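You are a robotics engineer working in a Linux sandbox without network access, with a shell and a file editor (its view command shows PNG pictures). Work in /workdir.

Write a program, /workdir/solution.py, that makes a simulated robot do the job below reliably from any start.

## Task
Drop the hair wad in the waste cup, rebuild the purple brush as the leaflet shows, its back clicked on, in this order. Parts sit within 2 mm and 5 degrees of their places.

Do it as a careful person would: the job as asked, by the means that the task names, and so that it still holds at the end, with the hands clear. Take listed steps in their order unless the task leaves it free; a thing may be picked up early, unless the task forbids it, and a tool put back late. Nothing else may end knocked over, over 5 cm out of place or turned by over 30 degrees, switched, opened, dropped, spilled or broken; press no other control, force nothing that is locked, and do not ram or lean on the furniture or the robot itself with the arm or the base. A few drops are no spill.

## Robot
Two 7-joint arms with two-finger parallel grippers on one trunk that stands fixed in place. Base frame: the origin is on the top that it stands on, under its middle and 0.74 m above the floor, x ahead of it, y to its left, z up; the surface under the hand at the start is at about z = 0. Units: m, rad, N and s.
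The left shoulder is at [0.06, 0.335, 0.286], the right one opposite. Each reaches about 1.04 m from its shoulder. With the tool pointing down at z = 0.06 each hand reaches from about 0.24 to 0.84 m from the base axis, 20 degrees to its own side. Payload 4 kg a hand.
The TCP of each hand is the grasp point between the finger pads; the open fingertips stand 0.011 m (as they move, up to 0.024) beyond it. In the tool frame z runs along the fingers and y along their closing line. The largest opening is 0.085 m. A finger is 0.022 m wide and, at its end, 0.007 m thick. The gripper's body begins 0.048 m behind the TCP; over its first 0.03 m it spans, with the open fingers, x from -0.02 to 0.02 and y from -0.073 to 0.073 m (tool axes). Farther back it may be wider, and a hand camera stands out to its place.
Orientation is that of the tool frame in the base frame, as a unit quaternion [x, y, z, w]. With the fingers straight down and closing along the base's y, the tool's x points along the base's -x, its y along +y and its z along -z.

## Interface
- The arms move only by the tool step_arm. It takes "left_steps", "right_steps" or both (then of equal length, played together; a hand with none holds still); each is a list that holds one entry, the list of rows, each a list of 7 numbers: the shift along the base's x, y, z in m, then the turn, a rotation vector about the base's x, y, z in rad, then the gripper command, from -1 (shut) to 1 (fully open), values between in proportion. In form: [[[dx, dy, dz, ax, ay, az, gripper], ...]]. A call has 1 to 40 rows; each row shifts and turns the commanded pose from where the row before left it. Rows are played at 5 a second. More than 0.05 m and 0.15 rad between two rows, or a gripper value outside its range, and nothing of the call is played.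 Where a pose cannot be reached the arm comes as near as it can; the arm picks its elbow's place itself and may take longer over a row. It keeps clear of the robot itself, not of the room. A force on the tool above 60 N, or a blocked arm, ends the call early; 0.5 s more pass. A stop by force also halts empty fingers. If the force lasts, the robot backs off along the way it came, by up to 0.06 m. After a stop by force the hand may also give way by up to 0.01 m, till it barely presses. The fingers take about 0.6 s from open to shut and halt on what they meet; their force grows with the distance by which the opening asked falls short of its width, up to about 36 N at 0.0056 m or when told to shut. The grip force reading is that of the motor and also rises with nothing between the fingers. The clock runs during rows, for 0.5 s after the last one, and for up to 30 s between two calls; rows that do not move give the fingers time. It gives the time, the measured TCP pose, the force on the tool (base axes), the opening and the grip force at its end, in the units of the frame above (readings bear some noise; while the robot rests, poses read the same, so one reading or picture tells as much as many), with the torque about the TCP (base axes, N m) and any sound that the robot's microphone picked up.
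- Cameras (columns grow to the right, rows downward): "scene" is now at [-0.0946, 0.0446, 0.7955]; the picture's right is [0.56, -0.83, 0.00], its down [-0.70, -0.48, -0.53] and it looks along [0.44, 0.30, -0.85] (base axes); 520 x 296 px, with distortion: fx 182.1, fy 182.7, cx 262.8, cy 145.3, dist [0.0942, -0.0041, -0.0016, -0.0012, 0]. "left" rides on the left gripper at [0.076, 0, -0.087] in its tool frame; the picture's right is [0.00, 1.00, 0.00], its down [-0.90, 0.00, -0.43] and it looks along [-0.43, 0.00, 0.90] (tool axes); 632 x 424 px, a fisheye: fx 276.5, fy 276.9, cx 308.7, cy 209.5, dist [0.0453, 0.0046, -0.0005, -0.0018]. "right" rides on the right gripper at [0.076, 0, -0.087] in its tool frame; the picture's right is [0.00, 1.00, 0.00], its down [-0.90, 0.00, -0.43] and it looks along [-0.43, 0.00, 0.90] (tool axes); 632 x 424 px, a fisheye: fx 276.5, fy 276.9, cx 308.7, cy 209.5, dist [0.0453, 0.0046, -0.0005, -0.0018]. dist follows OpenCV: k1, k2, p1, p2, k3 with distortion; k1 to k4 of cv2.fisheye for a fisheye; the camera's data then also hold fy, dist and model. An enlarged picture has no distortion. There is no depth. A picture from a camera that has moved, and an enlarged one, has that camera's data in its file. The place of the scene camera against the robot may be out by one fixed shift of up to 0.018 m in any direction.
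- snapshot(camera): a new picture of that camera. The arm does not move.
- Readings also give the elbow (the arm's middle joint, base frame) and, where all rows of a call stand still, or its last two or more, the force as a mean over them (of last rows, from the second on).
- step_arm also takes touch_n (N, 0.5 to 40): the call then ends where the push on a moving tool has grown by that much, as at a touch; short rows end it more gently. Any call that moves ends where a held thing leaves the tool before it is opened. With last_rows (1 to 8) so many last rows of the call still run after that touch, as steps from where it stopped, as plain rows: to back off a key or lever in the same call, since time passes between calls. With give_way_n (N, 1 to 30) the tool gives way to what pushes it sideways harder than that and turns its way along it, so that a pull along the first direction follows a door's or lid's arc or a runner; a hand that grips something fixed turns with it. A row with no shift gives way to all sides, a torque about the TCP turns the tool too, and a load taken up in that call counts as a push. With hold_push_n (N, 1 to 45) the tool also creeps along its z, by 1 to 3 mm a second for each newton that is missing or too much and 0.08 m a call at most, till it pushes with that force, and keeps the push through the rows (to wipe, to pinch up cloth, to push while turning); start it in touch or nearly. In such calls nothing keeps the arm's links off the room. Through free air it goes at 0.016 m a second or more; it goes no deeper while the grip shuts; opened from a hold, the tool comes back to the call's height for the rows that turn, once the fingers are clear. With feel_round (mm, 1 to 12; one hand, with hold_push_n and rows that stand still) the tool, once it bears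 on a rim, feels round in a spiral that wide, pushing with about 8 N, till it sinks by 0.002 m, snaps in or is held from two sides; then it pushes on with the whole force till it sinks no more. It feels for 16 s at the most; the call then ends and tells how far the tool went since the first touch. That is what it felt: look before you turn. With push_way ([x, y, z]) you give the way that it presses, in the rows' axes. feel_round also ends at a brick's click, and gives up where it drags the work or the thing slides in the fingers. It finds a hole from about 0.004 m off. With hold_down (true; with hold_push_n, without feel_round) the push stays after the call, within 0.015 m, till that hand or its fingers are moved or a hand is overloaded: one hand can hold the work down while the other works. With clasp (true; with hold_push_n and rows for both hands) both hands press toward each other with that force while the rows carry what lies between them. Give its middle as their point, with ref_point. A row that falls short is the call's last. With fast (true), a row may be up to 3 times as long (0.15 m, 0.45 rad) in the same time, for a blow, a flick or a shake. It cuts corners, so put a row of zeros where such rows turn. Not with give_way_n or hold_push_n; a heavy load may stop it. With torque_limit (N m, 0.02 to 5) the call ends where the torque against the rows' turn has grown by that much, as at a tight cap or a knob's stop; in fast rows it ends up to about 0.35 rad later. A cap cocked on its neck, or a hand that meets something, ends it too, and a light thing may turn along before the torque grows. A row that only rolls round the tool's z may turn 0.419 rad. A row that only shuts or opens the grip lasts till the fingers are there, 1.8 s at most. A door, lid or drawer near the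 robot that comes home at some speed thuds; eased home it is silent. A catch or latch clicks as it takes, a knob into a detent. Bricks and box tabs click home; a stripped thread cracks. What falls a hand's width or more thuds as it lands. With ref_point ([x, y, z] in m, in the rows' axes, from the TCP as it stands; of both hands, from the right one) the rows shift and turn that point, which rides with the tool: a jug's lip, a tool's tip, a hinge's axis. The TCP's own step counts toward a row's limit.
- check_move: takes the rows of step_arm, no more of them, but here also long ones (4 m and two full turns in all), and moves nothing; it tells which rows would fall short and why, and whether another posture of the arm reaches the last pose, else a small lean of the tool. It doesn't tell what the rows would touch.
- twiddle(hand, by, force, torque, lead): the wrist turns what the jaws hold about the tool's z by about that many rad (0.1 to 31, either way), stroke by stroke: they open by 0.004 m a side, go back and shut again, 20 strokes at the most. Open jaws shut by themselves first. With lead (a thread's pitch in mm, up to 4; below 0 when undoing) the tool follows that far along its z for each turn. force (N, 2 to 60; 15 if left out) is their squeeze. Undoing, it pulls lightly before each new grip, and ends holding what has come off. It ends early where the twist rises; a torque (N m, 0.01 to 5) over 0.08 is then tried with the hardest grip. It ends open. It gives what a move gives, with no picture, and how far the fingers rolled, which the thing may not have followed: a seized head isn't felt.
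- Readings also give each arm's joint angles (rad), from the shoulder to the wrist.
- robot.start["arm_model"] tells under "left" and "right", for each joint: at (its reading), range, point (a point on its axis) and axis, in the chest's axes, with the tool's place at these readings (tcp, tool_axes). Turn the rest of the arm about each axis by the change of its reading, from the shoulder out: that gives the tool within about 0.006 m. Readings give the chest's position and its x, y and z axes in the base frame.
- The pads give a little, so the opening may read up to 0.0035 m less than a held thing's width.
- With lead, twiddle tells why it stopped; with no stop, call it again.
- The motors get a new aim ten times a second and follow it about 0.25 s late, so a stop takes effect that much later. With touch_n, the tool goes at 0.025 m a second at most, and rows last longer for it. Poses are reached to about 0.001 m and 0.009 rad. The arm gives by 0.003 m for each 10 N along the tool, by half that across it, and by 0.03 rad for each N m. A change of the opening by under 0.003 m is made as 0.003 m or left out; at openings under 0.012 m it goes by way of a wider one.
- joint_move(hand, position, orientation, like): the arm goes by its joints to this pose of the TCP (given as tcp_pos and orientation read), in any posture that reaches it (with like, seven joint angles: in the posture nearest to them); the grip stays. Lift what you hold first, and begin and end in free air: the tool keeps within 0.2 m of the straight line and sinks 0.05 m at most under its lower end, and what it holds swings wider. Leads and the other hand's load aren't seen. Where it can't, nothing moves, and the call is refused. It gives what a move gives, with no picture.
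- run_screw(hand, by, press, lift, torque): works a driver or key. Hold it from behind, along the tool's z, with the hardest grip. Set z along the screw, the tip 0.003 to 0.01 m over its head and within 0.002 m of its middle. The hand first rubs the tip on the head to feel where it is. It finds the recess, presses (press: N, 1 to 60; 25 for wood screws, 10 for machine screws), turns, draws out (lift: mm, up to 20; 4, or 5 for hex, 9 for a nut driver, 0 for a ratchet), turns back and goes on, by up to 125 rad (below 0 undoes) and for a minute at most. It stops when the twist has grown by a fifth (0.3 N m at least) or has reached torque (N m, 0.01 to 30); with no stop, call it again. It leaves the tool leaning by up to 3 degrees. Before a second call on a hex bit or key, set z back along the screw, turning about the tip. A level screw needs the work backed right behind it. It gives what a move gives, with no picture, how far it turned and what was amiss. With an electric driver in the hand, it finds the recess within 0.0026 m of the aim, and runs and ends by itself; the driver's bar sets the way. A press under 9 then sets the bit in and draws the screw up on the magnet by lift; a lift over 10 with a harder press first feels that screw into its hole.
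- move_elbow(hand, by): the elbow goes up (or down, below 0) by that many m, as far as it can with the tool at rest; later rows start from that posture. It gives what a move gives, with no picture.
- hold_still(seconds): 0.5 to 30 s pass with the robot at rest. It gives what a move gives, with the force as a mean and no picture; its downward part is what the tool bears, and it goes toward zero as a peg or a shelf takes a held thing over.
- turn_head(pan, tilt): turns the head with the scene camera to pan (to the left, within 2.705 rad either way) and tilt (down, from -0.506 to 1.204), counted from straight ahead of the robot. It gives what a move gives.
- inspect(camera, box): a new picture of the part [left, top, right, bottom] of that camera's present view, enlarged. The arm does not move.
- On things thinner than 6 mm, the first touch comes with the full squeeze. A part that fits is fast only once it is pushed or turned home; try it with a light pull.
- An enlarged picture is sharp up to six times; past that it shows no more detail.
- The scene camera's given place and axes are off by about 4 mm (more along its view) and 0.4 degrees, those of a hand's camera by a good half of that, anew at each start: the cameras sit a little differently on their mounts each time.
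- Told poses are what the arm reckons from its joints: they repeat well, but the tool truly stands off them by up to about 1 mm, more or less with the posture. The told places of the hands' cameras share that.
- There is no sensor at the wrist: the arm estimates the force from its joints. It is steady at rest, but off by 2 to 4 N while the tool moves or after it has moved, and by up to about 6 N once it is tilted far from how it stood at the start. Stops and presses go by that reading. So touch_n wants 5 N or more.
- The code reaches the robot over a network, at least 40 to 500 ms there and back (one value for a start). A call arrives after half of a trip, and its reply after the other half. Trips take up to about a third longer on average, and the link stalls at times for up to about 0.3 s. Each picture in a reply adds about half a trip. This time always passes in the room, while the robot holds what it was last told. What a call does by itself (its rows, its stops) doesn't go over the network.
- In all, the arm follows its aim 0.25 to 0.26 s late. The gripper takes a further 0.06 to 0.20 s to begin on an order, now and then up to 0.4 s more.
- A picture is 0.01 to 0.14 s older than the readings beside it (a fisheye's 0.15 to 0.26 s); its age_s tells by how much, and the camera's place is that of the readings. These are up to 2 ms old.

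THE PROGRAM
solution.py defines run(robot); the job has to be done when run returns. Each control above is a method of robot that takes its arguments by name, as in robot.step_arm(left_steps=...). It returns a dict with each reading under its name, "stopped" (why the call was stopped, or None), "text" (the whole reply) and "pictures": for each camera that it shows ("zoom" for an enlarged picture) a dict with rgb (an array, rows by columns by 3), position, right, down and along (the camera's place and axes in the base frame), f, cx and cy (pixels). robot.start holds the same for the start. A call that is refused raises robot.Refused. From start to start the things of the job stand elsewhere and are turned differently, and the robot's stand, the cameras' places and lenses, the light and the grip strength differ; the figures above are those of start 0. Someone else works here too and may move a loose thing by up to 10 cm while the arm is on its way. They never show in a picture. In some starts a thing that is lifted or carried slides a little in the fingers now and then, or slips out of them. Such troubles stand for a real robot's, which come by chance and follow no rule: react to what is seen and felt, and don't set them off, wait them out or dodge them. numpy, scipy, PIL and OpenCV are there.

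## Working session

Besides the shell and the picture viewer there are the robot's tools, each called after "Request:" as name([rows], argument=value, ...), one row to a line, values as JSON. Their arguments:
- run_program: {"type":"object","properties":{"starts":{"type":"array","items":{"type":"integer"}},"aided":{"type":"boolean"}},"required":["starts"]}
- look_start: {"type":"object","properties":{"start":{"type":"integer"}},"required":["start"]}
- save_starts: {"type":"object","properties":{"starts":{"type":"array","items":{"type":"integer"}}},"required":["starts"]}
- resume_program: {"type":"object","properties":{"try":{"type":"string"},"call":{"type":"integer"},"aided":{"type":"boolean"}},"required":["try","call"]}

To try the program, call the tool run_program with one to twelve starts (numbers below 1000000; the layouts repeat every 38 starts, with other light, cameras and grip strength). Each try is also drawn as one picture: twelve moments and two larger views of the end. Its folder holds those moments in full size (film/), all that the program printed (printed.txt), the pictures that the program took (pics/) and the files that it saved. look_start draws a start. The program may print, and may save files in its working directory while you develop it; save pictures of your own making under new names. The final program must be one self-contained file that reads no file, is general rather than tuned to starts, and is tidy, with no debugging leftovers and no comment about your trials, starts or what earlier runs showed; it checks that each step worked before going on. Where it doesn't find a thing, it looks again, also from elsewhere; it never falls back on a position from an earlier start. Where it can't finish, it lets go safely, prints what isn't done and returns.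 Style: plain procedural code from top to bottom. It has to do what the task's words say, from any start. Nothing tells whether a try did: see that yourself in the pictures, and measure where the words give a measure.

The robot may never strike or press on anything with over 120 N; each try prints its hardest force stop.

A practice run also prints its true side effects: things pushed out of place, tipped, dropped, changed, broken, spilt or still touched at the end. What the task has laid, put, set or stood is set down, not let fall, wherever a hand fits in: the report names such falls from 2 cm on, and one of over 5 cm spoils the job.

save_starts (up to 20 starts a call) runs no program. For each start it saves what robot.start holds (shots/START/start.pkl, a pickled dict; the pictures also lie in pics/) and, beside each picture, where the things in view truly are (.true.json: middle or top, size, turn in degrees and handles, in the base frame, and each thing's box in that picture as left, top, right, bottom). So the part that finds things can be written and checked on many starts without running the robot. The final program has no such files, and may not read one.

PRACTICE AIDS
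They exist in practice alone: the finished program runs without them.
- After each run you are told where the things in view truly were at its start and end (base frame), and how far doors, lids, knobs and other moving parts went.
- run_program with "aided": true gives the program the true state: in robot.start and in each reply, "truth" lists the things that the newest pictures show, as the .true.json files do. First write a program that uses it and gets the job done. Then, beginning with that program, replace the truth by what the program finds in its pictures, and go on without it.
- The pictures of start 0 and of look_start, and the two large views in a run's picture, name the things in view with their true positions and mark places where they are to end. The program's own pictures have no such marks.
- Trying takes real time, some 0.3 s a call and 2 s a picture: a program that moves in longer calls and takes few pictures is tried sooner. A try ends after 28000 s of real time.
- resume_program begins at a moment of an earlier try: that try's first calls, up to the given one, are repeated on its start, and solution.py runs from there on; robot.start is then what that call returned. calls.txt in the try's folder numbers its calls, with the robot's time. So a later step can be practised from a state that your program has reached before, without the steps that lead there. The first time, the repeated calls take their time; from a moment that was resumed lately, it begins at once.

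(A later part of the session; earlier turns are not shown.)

```bash
cd /workdir; cat src/b2_comb.py src/c_plan.py
```

```text
def grid(along, down):
    """Points in the plane of a row, from its middle."""
    return np.array([[x, 0.0, z] for x in along for z in down])


def stripe_maps(picture, near, known):
    """A picture with maps of its fine relief and of its stripes, these as complex numbers with twice the
    angle across them. The stripes of known things, given as (corners, direction), are left out."""
    millimetre = 0.001 * picture["f"] / np.linalg.norm(near - picture["position"])
    light = np.log(picture["rgb"].min(2) + 8.0)
    fine, coarse, broad = [gaussian_filter(light, size * millimetre) for size in (0.3, 0.8, 2.5)]
    slope = (np.gradient(fine - coarse, axis=1) + 1j * np.gradient(fine - coarse, axis=0)) * millimetre
    stripes = gaussian_filter(slope ** 2 / (np.abs(slope) ** 2 + 0.0006), millimetre)
    for corners, direction in known:
        if within(camera_pose(picture), corners)[:, 2].min() > 0.05:
            area = cv2.fillConvexPoly(np.zeros(light.shape), cv2.convexHull(np.int32(project(picture, corners))), 1)
            u, v = project(picture, corners.mean(0) + 0.001 * direction) - project(picture, corners.mean(0))
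            stripes[(area > 0) & (np.abs(np.angle(stripes / (v - 1j * u) ** 2)) < 0.8)] = 0
    return dict(picture, relief=np.tanh(6 * (fine - broad)), stripes=stripes)


def mean_at(picture, name, poses, points):
    """For each of many poses, the mean of a picture's map over some of its points."""
    pixels = project(picture, poses[0][:, None] + points @ poses[1].transpose(0, 2, 1))
    return map_coordinates(picture[name], [pixels[..., 1], pixels[..., 0]], order=1).mean(1)


def rate_stripes(picture, poses):
    """How well a picture's stripes agree with the pins, and with the spine, of rows at many poses."""
    def agreement(points, axis):
        across = (project(picture, poses[0] + 0.001 * poses[1][:, :, axis]) - project(picture, poses[0])) @ [1j, -1]
        return (mean_at(picture, "stripes", poses, points) * np.exp(-2j * np.angle(across))).real

    pins = agreement(grid(np.linspace(-0.036, 0.036, 8), (-0.0125, -0.0015, 0.0095)), 2)
    beyond = agreement(np.r_[grid((-0.042, 0.042), (-0.005, 0.005)), grid(np.linspace(-0.03, 0.03, 4), [-0.0185])], 2)
    return pins - 0.3 * np.maximum(beyond, 0), agreement(grid(np.linspace(-0.038, 0.038, 8), [0.015]), 0)


def rate_relief(picture, poses):
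    """How much lighter a picture is on the pins, and on the spine, of rows at many poses than beside them."""
    places, heights = np.arange(-10, 11) * 0.0037, (-0.0135, -0.0025, 0.0085)
    pins, gaps, beyond, spine = [mean_at(picture, "relief", poses, points) for points in (
        grid(places, heights), grid(places[1:] - 0.00185, heights),
        np.r_[grid(places, [-0.017]), grid((-0.0407, 0.0407), (-0.01, -0.005, 0.0, 0.005))],
        grid(np.linspace(-0.04, 0.04, 12), [0.014]))]
    return (pins - gaps) / 2 - 0.3 * np.maximum(beyond, 0), spine


def evolve(pictures, rate, poses, spread, rounds):
    """Improve many poses of a row by trial: the best are copied with ever smaller random changes.
    Gives the poses, the best one first, and how well its pins show."""
    random = np.random.default_rng(0)
    for shrink in 0.85 ** np.arange(rounds):
        rays = poses[0] - np.array([[picture["position"]] for picture in pictures])
        facing = np.abs(np.sum(poses[1][:, :, 1] * rays, 2)) / np.linalg.norm(rays, axis=2)
        pins, spine = np.moveaxis([rate(picture, poses) for picture in pictures], 1, 0)
        best = np.argsort(-np.sum(facing * pins + 0.3 * spine, 0) / np.sum(facing + 0.3, 0))[np.arange(2000) % 100]
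        change = random.normal(size=(2000, 6)) * spread * shrink * (random.random((2000, 6)) < 0.5)
        change[:100] = 0
        poses = poses[0][best] + (poses[1][best] @ change[:, :3, None])[..., 0], poses[1][best] @ turn(change[:, 3:])
    return poses, np.average(pins[:, best[0]], weights=facing[:, best[0]])


def loose_row(pictures, near, known):
    """The pose of the middle of a pin row that lies any way round within 8 cm of a point, or None."""
    guesses = np.random.default_rng(0).uniform(-1, 1, (20000, 6)) * [0.08, 0.08, 0.025, np.pi, 0.3, np.pi]
    for _ in range(3):
        maps = [stripe_maps(picture, near, known) for picture in pictures]
        poses = near + guesses[:, :3], Rotation.from_euler("ZYX", guesses[:, 3:]).as_matrix()
        poses, _ = evolve(maps, rate_stripes, poses, [0.012, 0.008, 0.008, 0.5, 0.2, 0.2], 16)
        poses, contrast = evolve(maps, rate_relief, poses, [0.003, 0.001, 0.001, 0.06, 0.03, 0.03], 12)
        pose = poses[0][0], poses[1][0]
        if contrast > 0.12:
            return pose
        known = known + [(at(pose, block((0.045, 0.003, 0.019), 2)), pose[1][:, 2])]
    return None


# ---------------------------------------------------------------- the table and what is on it

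def floor(points):
    """The height of the frame, the board or the table under these points."""
    if "frame" not in SEEN:
        return BOARD_TOP
    x, y, _ = np.moveaxis(within(SEEN["frame"], points), -1, 0)
    return np.select([slab(x, y, 0.049, 0.029), slab(x, y + 0.055, 0.35, 0.12, -0.0445)], [0.04, BOARD_TOP], 0.0)


def holder(index):
    """The pose of the middle of a row that stands in a holder, with x pointing away from the frame."""
    return nudged(SEEN["frame"], np.array([0.0355 - 0.042 * index, -0.107, -0.0125, 0, 0, -np.pi / 2]))


def handle():
    return shifted(SEEN["frame"], SEEN["frame"][1] @ [-0.115, 0.0, 0.003]), (0.066, 0.015, 0.009)


def obstacles(name):
    """Boxes (pose, half sizes) round the fixtures, and round the loose things other than this one."""
    frame = SEEN["frame"]
    boxes = [((at(frame, middle), frame[1]), half) for middle, half in [
        ([0.0, 0.0, -0.09], (1.0, 1.0, 0.05)),                      # the table
        ([-0.0445, -0.055, -0.04], (0.35, 0.12, 0.012)),            # the board
        ([0.0, 0.0, -0.014], (0.055, 0.034, 0.014)),                # the cradle
        ([-0.13, 0.0, -0.014], (0.016, 0.021, 0.017))]]             # the handle's rest
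    boxes += [(shifted(holder(index), -0.0155 * UP), (0.0425, 0.0055, 0.013)) for index in range(10)]
    boxes += [(holder(index), HALF["row"]) for index in STOCK] + [handle()]
    for other in set(SEEN) - {name, "frame"}:
        for middle, half in BRUSH if other == "brush" else [(np.zeros(3), HALF[other])]:
            boxes.append(((at(SEEN[other], middle), SEEN[other][1]), half))
    return boxes


def gap(points, boxes):
    """The least distance of each set of points from boxes; below zero inside one."""
    return np.min([np.max(np.abs(within(pose, points)) - half, axis=-1).min(-1) for pose, half in boxes], axis=0)


def leaflet_gap(points):
    """The least distance of points from the space behind the board where the leaflet's tent stands."""
    x, y, z = np.moveaxis(within(SEEN["frame"], points), -1, 0)
    return np.max([y + 0.205 + 0.364 * z, z - 0.235, -0.375 - x], axis=0).min()


def overlaps(name, pose):
    """Whether a thing at this pose would run into others, and so must lie on top of them."""
    if name not in HALF or "frame" not in SEEN:
        return False
    return gap(at(pose, block(HALF[name], 21) * [0.9, 0.4, 0] + 0.004 * UP), obstacles(name)) < 0


def block(half, count=9):
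    """A grid of points that fills a box."""
    return np.stack(np.meshgrid(*[np.linspace(-1, 1, n) for n in (count, count, 3)]), -1).reshape(-1, 3) * half


# ---------------------------------------------------------------- moving about and looking round

def route(hand, pose, height):
    """The stops on the way to a pose: up to a height, across, and down. A way that passes the
    board's end takes the hand, or its load, over the middle of that end, well clear of the leaflet."""
    stops = [shifted(end, UP * max(0.0, height - end[0][2])) for end in (tcp(hand), pose)]
    if "frame" in SEEN:
        gate, load = at(SEEN["frame"], [-0.43, -0.055, 0.0]), HELD[hand].load if hand in HELD else np.zeros(3)
        if (stops[0][0][1] > gate[1] + 0.1) != (stops[1][0][1] > gate[1] + 0.1):
            passing = min(poses_between(hand, *stops, 0.01), key=lambda stop: abs(stop[0][1] - gate[1]))
            stops.insert(1, shifted(passing, [min(0.0, gate[0] - at(passing, load)[0]), 0.0, 0.0]))
    return stops + [pose]


def has_way(robot, hand, *stops):
    """Whether the robot's own joints and body let a hand go by these stops."""
    poses = path(hand, stops, 0.04)
    rows = rows_along(poses[:-1:len(poses) // 39 + 1] + poses[-1:])
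    return "every row is in reach" in robot.check_move(**steps(hand, rows))["text"]


def travel(robot, hand, pose, height=0.13):
    if not go(robot, hand, *route(hand, pose, height)):
        why = NOW["stopped"]
        go(robot, hand, shifted(tcp(hand), 0.03 * UP))
        raise Setback(why)
    if np.linalg.norm(tcp(hand)[0] - pose[0]) > 0.01:
        raise Setback(f"the {hand} hand fell short")


def rest(robot, hand):
    if np.linalg.norm(tcp(hand)[0] - REST[hand]) > 0.02:
        travel(robot, hand, (REST[hand], leaning(0)), 0.16)


def viewpoint(pose, lean, distance):
    """The left tool's pose that shows a thing clear of the fingers, from as near as arm and leaflet allow."""
    R, shape = pose[1] @ leaning(lean), hand_points(OPENING["left"])
    for far in np.arange(distance, 0.4, 0.01):
        tool = pose[0] - R @ (CAMERA + far * np.array([-0.26, 0.0, 0.966])), R
        if reachable("left", tool) and leaflet_gap(at(tool, shape)) > 0:
            return far, tool
    return np.inf, None


def go_to_view(robot, pose, distance, yaws=(0, 180), leans=(0, 15, -15, 30)):
    """Bring the left camera over a thing, from the best of these sides and with the best of these leans."""
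    rest(robot, "right")
    options = [(*viewpoint((pose[0], pose[1] @ yawed(yaw)), lean, distance), lean) for yaw in yaws for lean in leans]
    for _, tool, _ in sorted(options, key=lambda option: option[0] + 0.0015 * abs(option[2] - leans[0])):
        if tool is not None and has_way(robot, "left", *route("left", tool, 0.13)):
            return travel(robot, "left", tool)
    raise Setback("the left hand can't get a view")


def survey(robot, names, spots=((0.335, 0.47), (0.335, 0.12), (0.4, 0.7), (0.45, -0.1), (0.27, 0.3), (0.45, 0.3))):
    """Look over the table from above, from one spot after another, till these things are seen."""
    for x, y in spots:
        missing = [name for name in names if name not in SEEN]
        if not missing:
            return
        rest(robot, "right")
        travel(robot, "left", (np.array([x, y, 0.27]), leaning(0)))
        picture = look(robot)
        for name in missing:
            pose = search(picture, name, np.array([x, y, 0.0]), 0.3)
            if pose is not None:
                SEEN[name] = pose
    missing = [name for name in names if name not in SEEN]
    if missing:
        raise Setback("not found: " + ", ".join(missing))


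def find(robot, name, distance=0.2):
    """Look at a thing from close by, following it if it is not where it was."""
    for _ in range(4):
        survey(robot, [name])
        before = SEEN.pop(name)
        go_to_view(robot, (before[0], yawed(yaw_of(before[1]))), distance)
        picture = look(robot)
        if name == "cushion" and "back" in SEEN:
            SEEN["back"] = search(picture, "back", before[0], 0.13) or SEEN["back"]
        pose = search(picture, name, before[0], 0.13)
        if pose is not None:
            SEEN[name] = pose
            if np.linalg.norm((pose[0] - before[0])[:2]) < 0.025:
                return pose
    raise Setback(f"lost sight of the {name}")


def find_in_depth(robot, name, distance):
    """As find; where the thing overlaps others, views from both its sides give its height and slope."""
    level = find(robot, name, distance)
    if not overlaps(name, (np.r_[level[0][:2], floor(level[0]) + LOOKS[name][0]], level[1])):
        return level
    eyes, rays, normals = [], [], []
    for yaws in (90, 60, 120), (-90, -60, -120):
        go_to_view(robot, level, distance, yaws, (10, -5))
        picture = look(robot)
        pose = search(picture, name, level[0], 0.06)
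        if pose is None:
            return level
        eyes.append(camera_pose(picture)[0])
        rays.append(pose[0] - eyes[-1])
        normals.append(np.cross(rays[-1], pose[1][:, 0]))
    lengths = np.linalg.lstsq(np.c_[rays[0], -rays[1]], eyes[1] - eyes[0], rcond=None)[0]
    along = unit(np.cross(*normals))
    along *= np.sign(along @ level[1][:, 0])
    across = unit(np.cross(UP, along))
    SEEN[name] = np.mean(eyes + lengths[:, None] * rays, axis=0), np.c_[along, across, np.cross(along, across)]
    return SEEN[name]


def calibrate(robot):
    """Find the empty frame's exact place, and how the left camera sits on its mount, from views all round."""
    survey(robot, ["frame"])
    frame, pictures = SEEN["frame"], []
    for yaw, lean, distance, aside in (180, -10, 0.18, 0.0), (-90, 15, 0.17, -0.085), (-90, 15, 0.17, 0.085), (0, LEAN, 0.15, 0.0):
        tool = viewpoint((at(frame, [aside, 0.0, 0.0]), frame[1] @ yawed(yaw)), lean, distance)[1]
        if tool is not None:
            travel(robot, "left", tool, 0.1)
            pictures.append(look_closely(robot, at(frame, block((0.06, 0.04, 0.0)))))
    pose, mount, share = fit(pictures, "frame", frame, [0.01, 0.01, 0.0003, 0.001, 0.001, 0.05],
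                             (0.006, 0.004, 0.002, 0.001, 0.001), np.array([0.003] * 3 + [0.004] * 3))
    if share < 0.6:
        del SEEN["frame"]
        raise Setback("the views of the frame don't agree")
    SEEN["frame"], MOUNT[:] = pose, mount


def free_spot(robot, name):
    """A place for a thing on the bare table beside the board, long enough for the brush, that both hands reach."""
    beside = at(SEEN["frame"], [-0.5, -0.18, 0.0]) * [1, 1, 0]
    rest(robot, "right")
    travel(robot, "left", (beside + [-0.03, 0.03, 0.27], leaning(0)))
    picture = look(robot)
    for x, y in sorted(product(np.arange(-4, 5) * 0.02, np.arange(-10, 2) * 0.02), key=np.linalg.norm):
        spot = beside + [x, y, 0.0]
        area = spot + block((0.13, 0.07, 0.0), 30)
        pixels = project(picture, area)[None].astype(np.float32)
        littered = cv2.remap(tint_map(picture, "litter"), pixels, None, cv2.INTER_LINEAR) * in_view(picture, pixels)
        if name in SEEN:
            littered *= gap(area[:, None], [(SEEN[name], HALF[name])]) > 0.03
        far_end = spot + [0.08, 0.0, 0.05], leaning(0)
        if littered.mean() < 0.004 and not floor(area).any() and reachable("left", far_end):
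            return spot
    raise Setback("no free place on the table")


# ---------------------------------------------------------------- taking and putting down

def fingertip(opening):
    """How far the fingertips stand beyond the TCP."""
    return np.sqrt(0.057 ** 2 - (opening / 2 - 0.0063) ** 2) - 0.033


def hand_points(opening):
    """Points in the tool frame on the fingers, which thicken away from their tips, and on knuckles, camera and wrist."""
    fingers = [[x, side * (opening / 2 + y * (0.007 + 0.45 * back)), fingertip(opening) - back] for x, side, y, back in product(
        np.linspace(-0.011, 0.011, 5), (-1, 1), (0.0, 0.5, 1.0), (0.0, 0.008, 0.018, 0.03, 0.045))]
    knuckles = product((-0.02, 0.02), np.linspace(-1, 1, 5) * (0.056 + 0.2 * opening), [-0.055])
    return np.array([*fingers, *knuckles, *product([0.1], (-0.02, 0.02), [-0.085]),
                     *product((-0.04, 0.04), (-0.04, 0.04), (-0.1, -0.2))])


def gripping(pose, point, lean, width):
    """The tool's pose with its fingertips, shut on this width, at a point of a thing."""
    R = pose[1] @ leaning(lean)
    return at(pose, point) - R[:, 2] * fingertip(width), R


def swept(opening, width):
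    """Points in the tool frame that the hand passes as it comes down open and shuts to a width."""
    return np.concatenate([hand_points(opening) - [0.0, 0.0, back] for back in (0.008, 0.02, 0.035)]
                          + [hand_points(narrower) for narrower in np.linspace(opening, width, 5)])


def best_grasp(robot, name, grasps):
    """The best of these grasps that is in reach and leaves room for the hand, or None."""
    grasps = [grasp for grasp in grasps if all(reachable(grasp.hand, backed(grasp.tool, back)) for back in (0.0, 0.04))]
    shapes = {sizes: swept(*sizes) for sizes in {(grasp.opening, grasp.widths[0]) for grasp in grasps}}
    boxes, ranked = obstacles(name), []
    for grasp in grasps:
        points = at(backed(grasp.tool, grasp.slack), shapes[grasp.opening, grasp.widths[0]])
        room = gap(points, boxes)
        misses = sum(np.abs(at(grasp.tool, 0.04 * np.eye(3)) - at(tool, 0.04 * np.eye(3))).max() < 0.015 for tool in MISSED)
        if room > 0.001:
            crowding = 500 * max(0.0, 0.008 - room) + 200 * max(0.0, -leaflet_gap(points))
            ranked.append(grasp._replace(cost=grasp.cost + crowding + 1.5 * misses))
    for _ in range(min(len(ranked), 40)):
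        best = min(ranked, key=lambda grasp: grasp.cost)
        if has_way(robot, best.hand, *route(best.hand, backed(best.tool, 0.04), 0.13), best.tool):
            return best
        ranked = [grasp._replace(cost=grasp.cost + np.allclose(grasp.tool[1], best.tool[1]))
                  for grasp in ranked if grasp is not best]
    return None


def holds(hand):
    return HELD[hand].widths[0] < NOW[hand + "_gripper_width"] < HELD[hand].widths[1]


def let_go(robot, hand, opening):
    HELD.pop(hand, None)
    grip(robot, hand, opening)
    go(robot, hand, backed(tcp(hand), 0.045), step=0.015)


def close_on(robot, grasp):
    """Come down along the fingers and grip."""
    hand, tool = grasp.hand, grasp.tool
    grip(robot, hand, grasp.opening)
    nearby = np.linalg.norm((tool[0] - tcp(hand)[0])[:2]) < 0.025 and np.allclose(tool[1], tcp(hand)[1], atol=0.3)
    travel(robot, hand, backed(tool, 0.04), 0.0 if nearby else 0.13)
    touched = not go(robot, hand, tool, step=0.005, touch_n=7)
    if within(tool, tcp(hand)[0])[2] > -max(0.004, grasp.slack):
        growth = fingertip(np.mean(grasp.widths)) - fingertip(grasp.opening) - 0.0015
        if touched and growth > 0.001:
            go(robot, hand, backed(tcp(hand), growth))
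        HELD[hand] = grasp
        grip(robot, hand, 0.0)
        if holds(hand):
            return
    MISSED.append(tool)
    let_go(robot, hand, grasp.opening)
    raise Setback(f"the {hand} hand missed its grip")


def take(robot, name, pose, grasps):
    """Grip a thing with the best of these grasps; gives the hand, and the thing's pose in its tool frame."""
    grasp = best_grasp(robot, name, grasps)
    if grasp is None:
        raise Setback(f"no room to grip the {name}")
    close_on(robot, grasp._replace(load=within(grasp.tool, pose[0])))
    return grasp.hand, relative(tcp(grasp.hand), pose)


def lift(robot, hand, name, pose):
    """Lift a gripped thing, drawing it out first where it lies under the handle."""
    (bar, half), points = handle(), at(pose, block(HALF[name], 21))
    low = points[points[:, 2] < bar[0][2] - half[2]]
    if len(low) and gap(low * [1, 1, 0] + bar[0] * UP, [(bar, half)]) < 0.003:
        nearest = at(bar, [np.clip(within(bar, pose[0])[0], -half[0], half[0]), 0, 0])
        raised = shifted(tcp(hand), 0.002 * UP)
        go(robot, hand, raised, shifted(raised, 0.025 * unit((pose[0] - nearest) * [1, 1, 0])), step=0.005, touch_n=8)
    if not go(robot, hand, shifted(tcp(hand), 0.03 * UP), step=0.005, touch_n=10):
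        MISSED.append(HELD[hand].tool)
        raise Setback(f"the {name} did not come up")


def carry(robot, hand, name, pose, height):
    """Travel with a thing in the hand; it counts as unseen from here on."""
    SEEN.pop(name, None)
    if holds(hand):
        travel(robot, hand, pose, height)
    if not holds(hand):
        raise Setback(f"the {name} slipped out")


def set_down(robot, hand, tool):
    """Lower what is held to about a tool pose, till it touches, and let go."""
    if go(robot, hand, shifted(tool, 0.012 * UP), step=0.005, touch_n=8):
        go(robot, hand, shifted(tool, -0.012 * UP), step=0.002, touch_n=6)
    let_go(robot, hand, HELD[hand].opening)


def put_back(robot):
    """Set down whatever the hands still hold where they took it."""
    for hand, grasp in list(HELD.items()):
        if grip(robot, hand, 0.0) > grasp.widths[0] / 2:
            go(robot, hand, *route(hand, shifted(grasp.tool, 0.04 * UP), 0.11))
            set_down(robot, hand, grasp.tool)
        HELD.pop(hand, None)
```

```bash
cd /workdir; cat src/d_wad.py src/e_parts.py src/f_rows.py src/g_main.py
```

```text
# ---------------------------------------------------------------- the hair wad

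def neck_grasp(hand, brush, offset, lean, opening, flipped):
    """A grasp on the yellow brush's handle, some way along it from the neck."""
    point = at(brush, NECK + [offset, 0.0, 0.00016 * abs(lean) - 0.009])
    tool = gripping((point, reversed_(brush)[1] if flipped else brush[1]), np.zeros(3), lean, 0.02)
    return Grasp(40 * abs(offset) + abs(lean) / 15 + 30 * (0.05 - opening) + flipped, hand, tool, opening, GRIPS["brush"])


def bring_brush(robot, goal, home, leeway):
    """Get the yellow brush to lie within a leeway of a pose, and give its pose as then seen.
    Notes where it was first taken from as its home."""
    for moved in False, True:
        brush = find_in_depth(robot, "brush", 0.26)
        ends = [[-0.08, 0.0, 0.0], [0.08, 0.0, 0.0]]
        if np.linalg.norm(at(brush, ends) - at(goal, ends), axis=1).max() < leeway:
            return brush
        if not moved:
            ways = product(np.arange(-8, 3) * 0.01, (0, 15, -15), (0.05, 0.036), (False, True))
            _, held = take(robot, "brush", brush, [neck_grasp("left", brush, *way) for way in ways])
            home[:] = home or [brush]
            there = carrying(held, goal)
            lift(robot, "left", "brush", brush)
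            carry(robot, "left", "brush", shifted(there, 0.03 * UP), 0.095)
            set_down(robot, "left", there)
            SEEN["brush"] = goal
    raise Setback("the yellow brush does not lie where it was put")


def wad_on(robot, brush):
    return match(look(robot), "wad", at(brush, WAD_ON_BRUSH), 0.025, [yaw_of(brush[1])], 0.002)[0] > LOOKS["wad"][1]


def pull_wad(robot, brush):
    """The right hand holds the brush down while the left lifts the wad off it."""
    travel(robot, "left", (at(brush, [0.12, 0.02, 0.15]), leaning(0)))
    close_on(robot, neck_grasp("right", brush, 0.0, 25, 0.05, True))
    try:
        tool = gripping(brush, WAD_ON_BRUSH * [1, 1, 0] + 0.014 * UP, 0, 0.049)
        close_on(robot, Grasp(0, "left", tool, 0.085, GRIPS["wad"]))
        go(robot, "left", shifted(tool, 0.07 * UP), step=0.005)
        if not (heard("pop") or holds("right")):
            set_down(robot, "left", tool)
            raise Setback("the brush came along with the wad")
        HELD["left"] = HELD["left"]._replace(tool=shifted(tool, [0.0, -0.07, -0.022]))
    finally:
        let_go(robot, "right", 0.05)
        rest(robot, "right")


def strip_brush(robot, home):
    """Lay the yellow brush on the free table, where both hands reach it, and pull the wad off."""
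    if not heard("pop"):
        brush = bring_brush(robot, (free_spot(robot, "brush") + UP * LOOKS["brush"][0], np.eye(3)), home, 0.03)
        if wad_on(robot, brush):
            pull_wad(robot, brush)


def take_loose_wad(robot):
    wad = find_in_depth(robot, "wad", 0.22)
    ways = product((wad, reversed_(wad)), np.arange(-2, 3) * 15, np.arange(-2, 3) * 0.015, (-0.005, 0.005, 0.015), (0.08, 0.068, 0.058))
    take(robot, "wad", wad, [
        Grasp(abs(lean) / 15 + 50 * abs(offset) + 200 * height - 50 * opening, "left",
              gripping(end, [offset, 0, height], lean, 0.049), opening, GRIPS["wad"]) for end, lean, offset, height, opening in ways])
    lift(robot, "left", "wad", wad)


def wad_in_cup(robot):
    """Whether something brown shows in the blue cup's mouth."""
    cup = find(robot, "cup")
    picture, mouth = look(robot), block((0.04, 0.04, 0.0), 40)
    pixels = project(picture, cup[0] + mouth[np.linalg.norm(mouth, axis=1) < 0.04])[None]
    red, _, blue = colours(dict(picture, rgb=cv2.GaussianBlur(picture["rgb"], (0, 0), 1)), pixels)[0].T + 4
    return np.mean(red > 1.1 * blue) > 0.12


def drop_wad(robot):
    carry(robot, "left", "wad", shifted(tcp("left"), 0.01 * UP), 0.0)
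    cup = find(robot, "cup", 0.22)
    R = tcp("left")[1]
    tool = np.r_[(cup[0] - R @ HELD["left"].load)[:2], floor(cup[0]) + 0.078], R
    carry(robot, "left", "wad", shifted(tool, 0.03 * UP), 0.12)
    go(robot, "left", tool, step=0.005, touch_n=6)
    let_go(robot, "left", 0.065)


def bin_wad(robot):
    """Get the wad, from the left hand or from wherever it lies, into the cup."""
    if "left" not in HELD:
        if wad_in_cup(robot):
            return
        take_loose_wad(robot)
    drop_wad(robot)
    if not wad_in_cup(robot):
        raise Setback("the wad is not in the cup")


def return_brush(robot, home):
    """Put the yellow brush back, or as near to its home as the other things now allow."""
    if home:
        shifts = sorted(product(np.arange(-3, 4) * 0.01, np.arange(-3, 4) * 0.01, [0.0]), key=np.linalg.norm)
        bring_brush(robot, min((shifted(home[0], by) for by in shifts), key=lambda goal: overlaps("brush", goal)), home, 0.018)


# ---------------------------------------------------------------- the cushion and the back

def measure(robot, name, guess, doubt, rounds=1):
    """A thing's full pose from one enlarged picture, or None where its edges don't fit."""
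    picture = look_closely(robot, at(guess, block((0.06, 0.04, 0.008))))
    if "left" in HELD:
        picture["squeezed"] = NOW["left_gripper_width"]
    for _ in range(rounds):
        guess, _, share = fit([picture], name, guess, doubt)
    return guess if share > 0.55 else None


def lying(robot, name):
    """The pose of a part that lies about, maybe tilted over an edge."""
    pose = measure(robot, name, find(robot, name, 0.17), [0.01, 0.01, 0.02, 0.3, 0.3, 0.1], 2)
    if pose is None:
        raise Setback(f"the {name} is not clear to see")
    underside = at(pose, block(HALF[name]) * [0.9, 0.8, 0] - UP * HALF[name][2])
    hover = np.min(underside[:, 2] - floor(underside))
    SEEN[name] = shifted(pose, -hover * UP) if abs(hover) < 0.004 else pose
    return SEEN[name]


def part_grasps(name, pose, hands, leans, offsets, margins):
    height, width = {"cushion": 0.0035, "back": -0.001}[name], 2 * HALF[name][1]
    return [Grasp(abs(lean) / 20 + 50 * abs(offset) + 100 * (0.016 - margin), hand,
                  gripping(end, [offset, 0, height + 0.00015 * max(0, abs(lean) - LEAN)], lean, width), width + margin, GRIPS[name])
            for hand, end, lean, offset, margin in product(hands, (pose, reversed_(pose)), leans, offsets, margins)]


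def lay_out(robot, name):
    """Lay a part level on the free table, lengthwise as the frame lies, with whichever hand gets at it."""
    spot = free_spot(robot, name) + UP * HALF[name][2], SEEN["frame"][1]
    pose = lying(robot, name)
    rest(robot, "left")
    grasps = part_grasps(name, pose, ("left", "right"), np.arange(-4, 3) * 12, np.arange(-3, 4) * 0.012, (0.016, 0.008))
    hand, held = take(robot, name, pose, grasps)
    there = max((carrying(held, end) for end in (spot, reversed_(spot))), key=lambda tool: reachable(hand, tool))
    lift(robot, hand, name, pose)
    carry(robot, hand, name, shifted(there, 0.03 * UP), 0.1)
    set_down(robot, hand, there)
    SEEN[name] = spot


def take_part(robot, name):
    """Get a part into the left hand, held as it is to be put in; gives its pose in the tool frame."""
    for _ in range(2):
        pose = lying(robot, name)
        grasp = best_grasp(robot, name, part_grasps(name, pose, ["left"], [LEAN], [0.0], [0.016]))
        if grasp is not None and tilt_of(pose[1]) < 5:
            close_on(robot, grasp)
            pose = pose if pose[1][:, 0] @ grasp.tool[1][:, 0] > 0 else reversed_(pose)
            held = relative(tcp("left"), pose)
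            lift(robot, "left", name, pose)
            return held
        lay_out(robot, name)
    raise Setback(f"the {name} does not lie so that the left hand can take it")


def in_hand(held):
    """The pose of a thing that has this pose in the left tool's frame."""
    return attached(tcp("left"), held)


def in_reach(tool):
    """A pose of the left tool, raised as far as its wrist needs."""
    while reach("left", tool) < NEAREST + 0.004:
        tool = shifted(tool, 0.005 * UP)
    return tool


def steady(robot, tool):
    """Bring the left tool to a pose as exactly as the arm allows."""
    for _ in range(5):
        go(robot, "left", tool, step=0.01)
        ends = [[-0.04, 0, 0.045], [0.04, 0, 0.045]]
        if np.abs(at(tcp("left"), ends) - at(tool, ends))[:, :2].max() < 0.0006:
            return


def sink(robot, name, tool, rise, slack):
    """Lower what the left hand holds from a height straight to a tool pose; where it is caught more
    than a slack short of that, try again a little to either side. Tells whether it got there."""
    for x, y in (0, 0), (0, 0), (0, 0.7), (0, -0.7), (1.2, 0), (-1.2, 0), (0, 1.2), (0, -1.2):
        aside = shifted(tool, SEEN["frame"][1] @ [x / 1000, y / 1000, 0])
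        steady(robot, shifted(aside, rise * UP))
        go(robot, "left", aside, step=0.002, touch_n=7)
        if not holds("left"):
            raise Setback(f"the {name} slipped out")
        if tcp("left")[0][2] - tool[0][2] < slack:
            return True
    return False


def put_in(robot, name, held, seat):
    """Bring the part in the left hand to its seat on the frame and let go."""
    aside = in_reach(carrying(held, shifted(seat, SEEN["frame"][1] @ [0.0, 0.088, 0.04])))
    for _ in range(2):
        carry(robot, "left", name, aside, 0.105)
        pose = measure(robot, name, in_hand(held), [0.003, 0.001, 0.002, 0.02, 0.05, 0.02])
        held = held if pose is None else relative(tcp("left"), pose)
        tool = carrying(held, seat)
        go(robot, "left", in_reach(shifted(tool, 0.03 * UP)))
        if sink(robot, name, shifted(tool, -0.001 * UP), 0.011, 0.003 if name == "cushion" else 0.006):
            SEEN[name] = seat
            return let_go(robot, "left", 2 * HALF[name][1] + 0.012)
    raise Setback(f"the {name} does not go into its place")


def look_at_frame(robot):
    """An enlarged picture of the frame, between the open fingers."""
    grip(robot, "left", 0.085)
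    travel(robot, "left", in_reach(gripping(SEEN["frame"], [0.02, 0.0, 0.04], LEAN, 0.05)), 0.0)
    return look_closely(robot, at(SEEN["frame"], block((0.06, 0.04, 0.008))))


def press(robot, point, force):
    """Press straight down on a point with the edge of the shut fingertips."""
    grip(robot, "left", 0.0)
    tool = gripping((point, SEEN["frame"][1]), [-0.0108, 0.0, 0.0023], LEAN, 0.0)
    travel(robot, "left", shifted(tool, 0.015 * UP), 0.0)
    go(robot, "left", shifted(tool, -0.014 * UP), step=0.001, touch_n=force)
    go(robot, "left", shifted(tool, 0.02 * UP), step=0.01)


def cushion_sits(robot):
    """Whether the cushion sits level in the frame; notes its exact place."""
    seat, picture, corners = SEEN["frame"], look_at_frame(robot), block(HALF["cushion"], 2)
    pose, _, share = fit([picture], "cushion", seat, [0.003, 0.003, 0.003, 0.05, 0.05, 0.03], (0.004, 0.002, 0.001))
    SEEN["cushion"] = fit([picture], "cushion", seat, [0.002, 0.002, 0.0002, 0.001, 0.001, 0.02], (0.002, 0.001))[0]
    return share > 0.55 and np.abs(at(pose, corners) - at(seat, corners)).max() < 0.002


def follow_board(robot):
    """Where the cushion shows that the board has been pushed, move all that is on the board along."""
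    before, corners = SEEN["cushion"], block(HALF["cushion"], 2)
    after, _, share = fit([look_at_frame(robot)], "cushion", before, [0.005, 0.005, 0.0002, 0.001, 0.001, 0.02])
    if share > 0.55 and np.abs(at(after, corners) - at(before, corners)).max() > 0.0007:
        SEEN.update(frame=attached(after, relative(before, SEEN["frame"])), cushion=after)


def fit_cushion(robot):
    put_in(robot, "cushion", take_part(robot, "cushion"), SEEN["frame"])
    if not cushion_sits(robot):
        press(robot, at(SEEN["frame"], [0.0, 0.0, 0.008]), 12)
        if not cushion_sits(robot):
            del SEEN["cushion"]
            raise Setback("the cushion does not sit in the frame")


def fit_back(robot):
    follow_board(robot)
    seat = shifted(SEEN["frame"], HALF["back"][2] * UP)
    held = take_part(robot, "back")
    SOUNDS.clear()
    put_in(robot, "back", held, seat)
    for x in 0.0, 0.03, -0.03:
        press(robot, at(seat, [x, 0.0, HALF["back"][2]]), 35)
        if heard("snap", "click"):
            return
    if np.linalg.norm(lying(robot, "back")[0] - seat[0]) > 0.002:
        raise Setback("the back did not click on")


# ---------------------------------------------------------------- the pin rows

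def slot(index):
    """The pose of the middle of a row that sits in a slot; the first slot is the nearest to the robot."""
    return shifted(SEEN["cushion"], SEEN["cushion"][1] @ [0.0, 0.0043 * (4.5 - index), -0.0075])


def slot_cover(robot):
    """For each slot how much of its length shows grey. Seen from the side, a row that stands too high
    shows its pins there, and so covers it only in part."""
    grip(robot, "left", 0.012)
    travel(robot, "left", in_reach(gripping(SEEN["frame"], [-0.02, 0.07, 0.05], LEAN, 0.0)), 0.11)
    picture = look_closely(robot, at(SEEN["frame"], block((0.06, 0.04, 0.008))))
    grey = greyness(sampled(picture, slot(0), np.linspace(-0.037, 0.037, 149), -0.0043 * np.arange(10)))
    return np.mean(grey > 0.5, axis=0)


def take_spine(robot, row):
    """Grip a row by its spine, as it is to be put in; gives its pose in the tool frame."""
    tool = gripping(row, [0.0, 0.0, 0.0105], LEAN, 0.004)
    close_on(robot, Grasp(0, "left", tool, 0.02, GRIPS["row"]))
    reached = within(row, tcp("left")[0] + row[0] - tool[0]) * [1, 0, 1]
    return relative(shifted(tool, row[1] @ reached), row)


def take_row(robot, index):
    """Take the row out of a holder; gives its pose in the tool frame."""
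    STOCK.discard(index)
    TRAIL[:] = holder(index)[0]
    grip(robot, "left", 0.02)
    travel(robot, "left", in_reach(gripping(holder(index), [0.005, 0.0, 0.045], LEAN, 0.004)), 0.09)
    row = spine_at(look(robot), holder(index))
    if row is None:
        raise Setback("a pin row is not in its holder")
    held = take_spine(robot, row)
    go(robot, "left", shifted(carrying(held, row), 0.025 * UP), step=0.01)
    return held


def find_row(robot):
    """The pose of a row that has fallen: looked for where it last was, then all along the board."""
    known = [(at(holder(index), block((0.041, 0.002, 0.009), 2) + 0.0065 * UP), UP) for index in STOCK]
    known.append((at(SEEN["frame"], block((0.049, 0.029, 0.004), 2) + 0.004 * UP), SEEN["frame"][1][:, 0]))
    places = [at(SEEN["frame"], [x, y, 0.0]) for x, y in product(np.arange(0.05, -0.55, -0.11), (0.0, -0.12))]
    grip(robot, "left", 0.085)
    for place in sorted([TRAIL.copy(), *places], key=lambda place: np.linalg.norm(place - TRAIL)):
        near, pictures = np.r_[place[:2], 0.025], []
        for yaw in -120, 0, 120:
            go_to_view(robot, (near, yawed(yaw)), 0.2, (0, 20, -20), (15, 0, -15))
            pictures.append(look_closely(robot, near + block((0.07, 0.07, 0.0))))
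        row = loose_row(pictures, near, known)
        if row is not None:
            TRAIL[:] = row[0]
            return row
    raise Setback("not found: a pin row")


def row_grasps(row):
    """Ways for the left hand to grip a fallen row: by its ends, by its faces, or across spine and pins."""
    lengths, grasps = np.arange(-3, 4) * 0.012, []
    kinds = [(0, 2.0, 0.076, 0.085, (0.068, 0.084), grid([0.0], (-0.012, -0.004))),
             (0, 4.0, 0.082, 0.085, (0.068, 0.084), grid([0.0], (0.004, 0.012))),
             (1, 0.0, 0.003, 0.016, (0.0006, 0.0055), grid(lengths, (-0.012, 0.013))),
             (2, 0.0, 0.031, 0.041, (0.022, 0.035), grid(lengths, [0.0]))]
    for kind, lean, side in product(kinds, product(np.arange(-3, 4) * 0.26, repeat=2), (-1, 1)):
        axis, cost, width, opening, widths, points = kind
        along = -turn([*lean, 0])[:, 2]
        skew = row[1][:, axis] @ along
        if abs(skew) < 0.45:
            closing = side * unit(row[1][:, axis] - skew * along)
            R = np.c_[np.cross(closing, along), closing, along]
            beyond = along * (abs(skew) * width / 2 + 0.005 - fingertip(width))
            grasps += [Grasp(cost + 12 * skew ** 2 + 2 * np.linalg.norm(lean) + 25 * abs(point[0]), "left",
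                             (at(row, point) + beyond, R), opening, widths, 0.0075) for point in points]
    return grasps


def lying_flat(held, spot):
    """The left tool's pose that lays a held row on the table at a spot, as flat as may be, its spine to the left."""
    options = []
    for lean, yaw in product((0.0, -0.25, -0.5, 0.25, 0.5), range(0, 360, 10)):
        R = turn([lean, 0, 0]) @ leaning(0) @ yawed(yaw)
        points = np.r_[at(held, block(HALF["row"], 2)), hand_points(NOW["left_gripper_width"])] @ R.T
        tool = np.r_[(spot - R @ held[0])[:2], -points[:, 2].min()], R
        if reachable("left", tool):
            options.append((0.4 * abs(lean) - (R @ held[1])[1, 2], tool))
    return min(options, key=lambda option: option[0])[1]


def hand_over(robot, row):
    """The right hand lifts a flat row by one end and offers its spine to the left hand."""
    spot = row[0] * [1, 1, 0]
    plate = spot + 0.001 * UP, yawed(np.degrees(np.arctan2(-row[1][0, 2], row[1][1, 2])))
    flat, offered = nudged(plate, np.array([0, 0, 0, -np.pi / 2, 0, 0])), (spot + 0.1 * UP, turn([-np.pi / 4, 0, 0]))
    travel(robot, "left", backed(gripping(offered, np.zeros(3), LEAN, 0.004), 0.2))
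    close_on(robot, Grasp(0, "right", gripping(plate, [-0.034, 0.0, -0.004], 0, 0.031), 0.045, (0.027, 0.035), 0.006))
    holding = relative(tcp("right"), flat)
    carry(robot, "right", "row", carrying(holding, offered), 0.07)
    held = take_spine(robot, offered)
    HELD["left"] = HELD["left"]._replace(tool=lying_flat(held, spot))
    let_go(robot, "right", 0.045)
    rest(robot, "right")
    return held


def fetch_row(robot, index):
    """Get a fallen row into the left hand, held as it is to be put in; gives its pose in the tool frame."""
    spot = free_spot(robot, "row")
    for _ in range(3):
        row = find_row(robot)
        if np.linalg.norm(row[0] - holder(index)[0]) < 0.005 and tilt_of(row[1]) < 15:
            return take_row(robot, index)
        if np.linalg.norm(row[0] - spot) < 0.06 and abs(row[1][2, 1]) > 0.98 and row[1][1, 2] > 0.5:
            return hand_over(robot, row)
        _, held = take(robot, "row", row, row_grasps(row))
        there = lying_flat(held, spot)
        lift(robot, "left", "row", row)
        carry(robot, "left", "row", shifted(there, 0.03 * UP), 0.115)
        set_down(robot, "left", there)
    raise Setback("a fallen pin row does not lie so that the hands can take it")


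def measure_row(robot, held):
    """The pose of the held row in the tool frame, as the camera shows it."""
    picture = look_closely(robot, at(in_hand(held), [[0.05, 0.0, -0.0155], [-0.055, 0.0, 0.0155]]))
    pose, scores = fit_ends(picture, in_hand(held))
    return relative(tcp("left"), pose) if np.all(scores > [0.4, 0.15, 0.25]) else held


def put_row(robot, held, seat):
    """Thread the held row's pins into a slot and let it slide home."""
    for _ in range(2):
        carry(robot, "left", "row", carrying(held, shifted(seat, seat[1] @ [0.0, -0.0018, 0.04])), 0.105)
        held = measure_row(robot, held)
        if sink(robot, "row", shifted(carrying(held, seat), 0.01 * UP), 0.021, 0.005):
            return let_go(robot, "left", 0.012)
    raise Setback("a pin row does not go into its slot")


def fit_row(robot, index, cover):
    """Bring the row of a holder, from wherever it is by now, into the first empty slot."""
    if index not in STOCK:
        follow_board(robot)
        cover[:] = slot_cover(robot)
    if np.sum(cover > 0.8) <= index:
        seat = slot(np.argmin(cover > 0.8))
        put_row(robot, take_row(robot, index) if index in STOCK else fetch_row(robot, index), seat)
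        cover[:] = slot_cover(robot)
        if np.sum(cover > 0.8) <= index:
            press(robot, at(seat, 0.0155 * UP), 12)
            raise Setback("a pin row did not slide home")


# ---------------------------------------------------------------- the job

def get_ready(robot):
    unfold(robot, "right", (REST["right"], leaning(0)))
    unfold(robot, "left", (np.array([0.335, 0.47, 0.25]), leaning(0)))
    survey(robot, ["frame", "brush", "cup", "cushion", "back"])
    calibrate(robot)


def clear_hands(robot):
    rest(robot, "right")
    rest(robot, "left")


def persist(robot, step, *arguments):
    """Try a step up to eight times; tells whether it worked."""
    MISSED.clear()
    for _ in range(8):
        try:
            step(robot, *arguments)
            return True
        except (Setback, robot.Refused) as setback:
            print(f"{step.__name__}: {setback}")
            put_back(robot)
    return False


def work(robot, steps):
    """Do steps in their order for as long as they succeed; gives those that are left."""
    while steps and persist(robot, *steps[0][1:]):
        steps = steps[1:]
    return steps


def run(robot):
    NOW.update(robot.start)
    home, cover = [], np.zeros(10)
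    cleaning = [("finding the things", get_ready),
                ("taking the hair wad off the yellow brush", strip_brush, home),
                ("dropping the hair wad in the cup", bin_wad)]
    rebuilding = [("measuring the purple frame", calibrate),
                  ("fitting the cushion", fit_cushion),
                  *[(f"fitting pin row {index + 1}", fit_row, index, cover) for index in range(10)],
                  ("clicking the back on", fit_back)]
    undone = work(robot, cleaning)
    untidy = work(robot, [("putting the yellow brush back", return_brush, home)])
    undone = undone + rebuilding if undone else work(robot, rebuilding)
    untidy += work(robot, [("taking the hands away", clear_hands)])
    print("Not done: " + ", ".join(step[0] for step in undone + untidy) if undone or untidy else "Done.")
```

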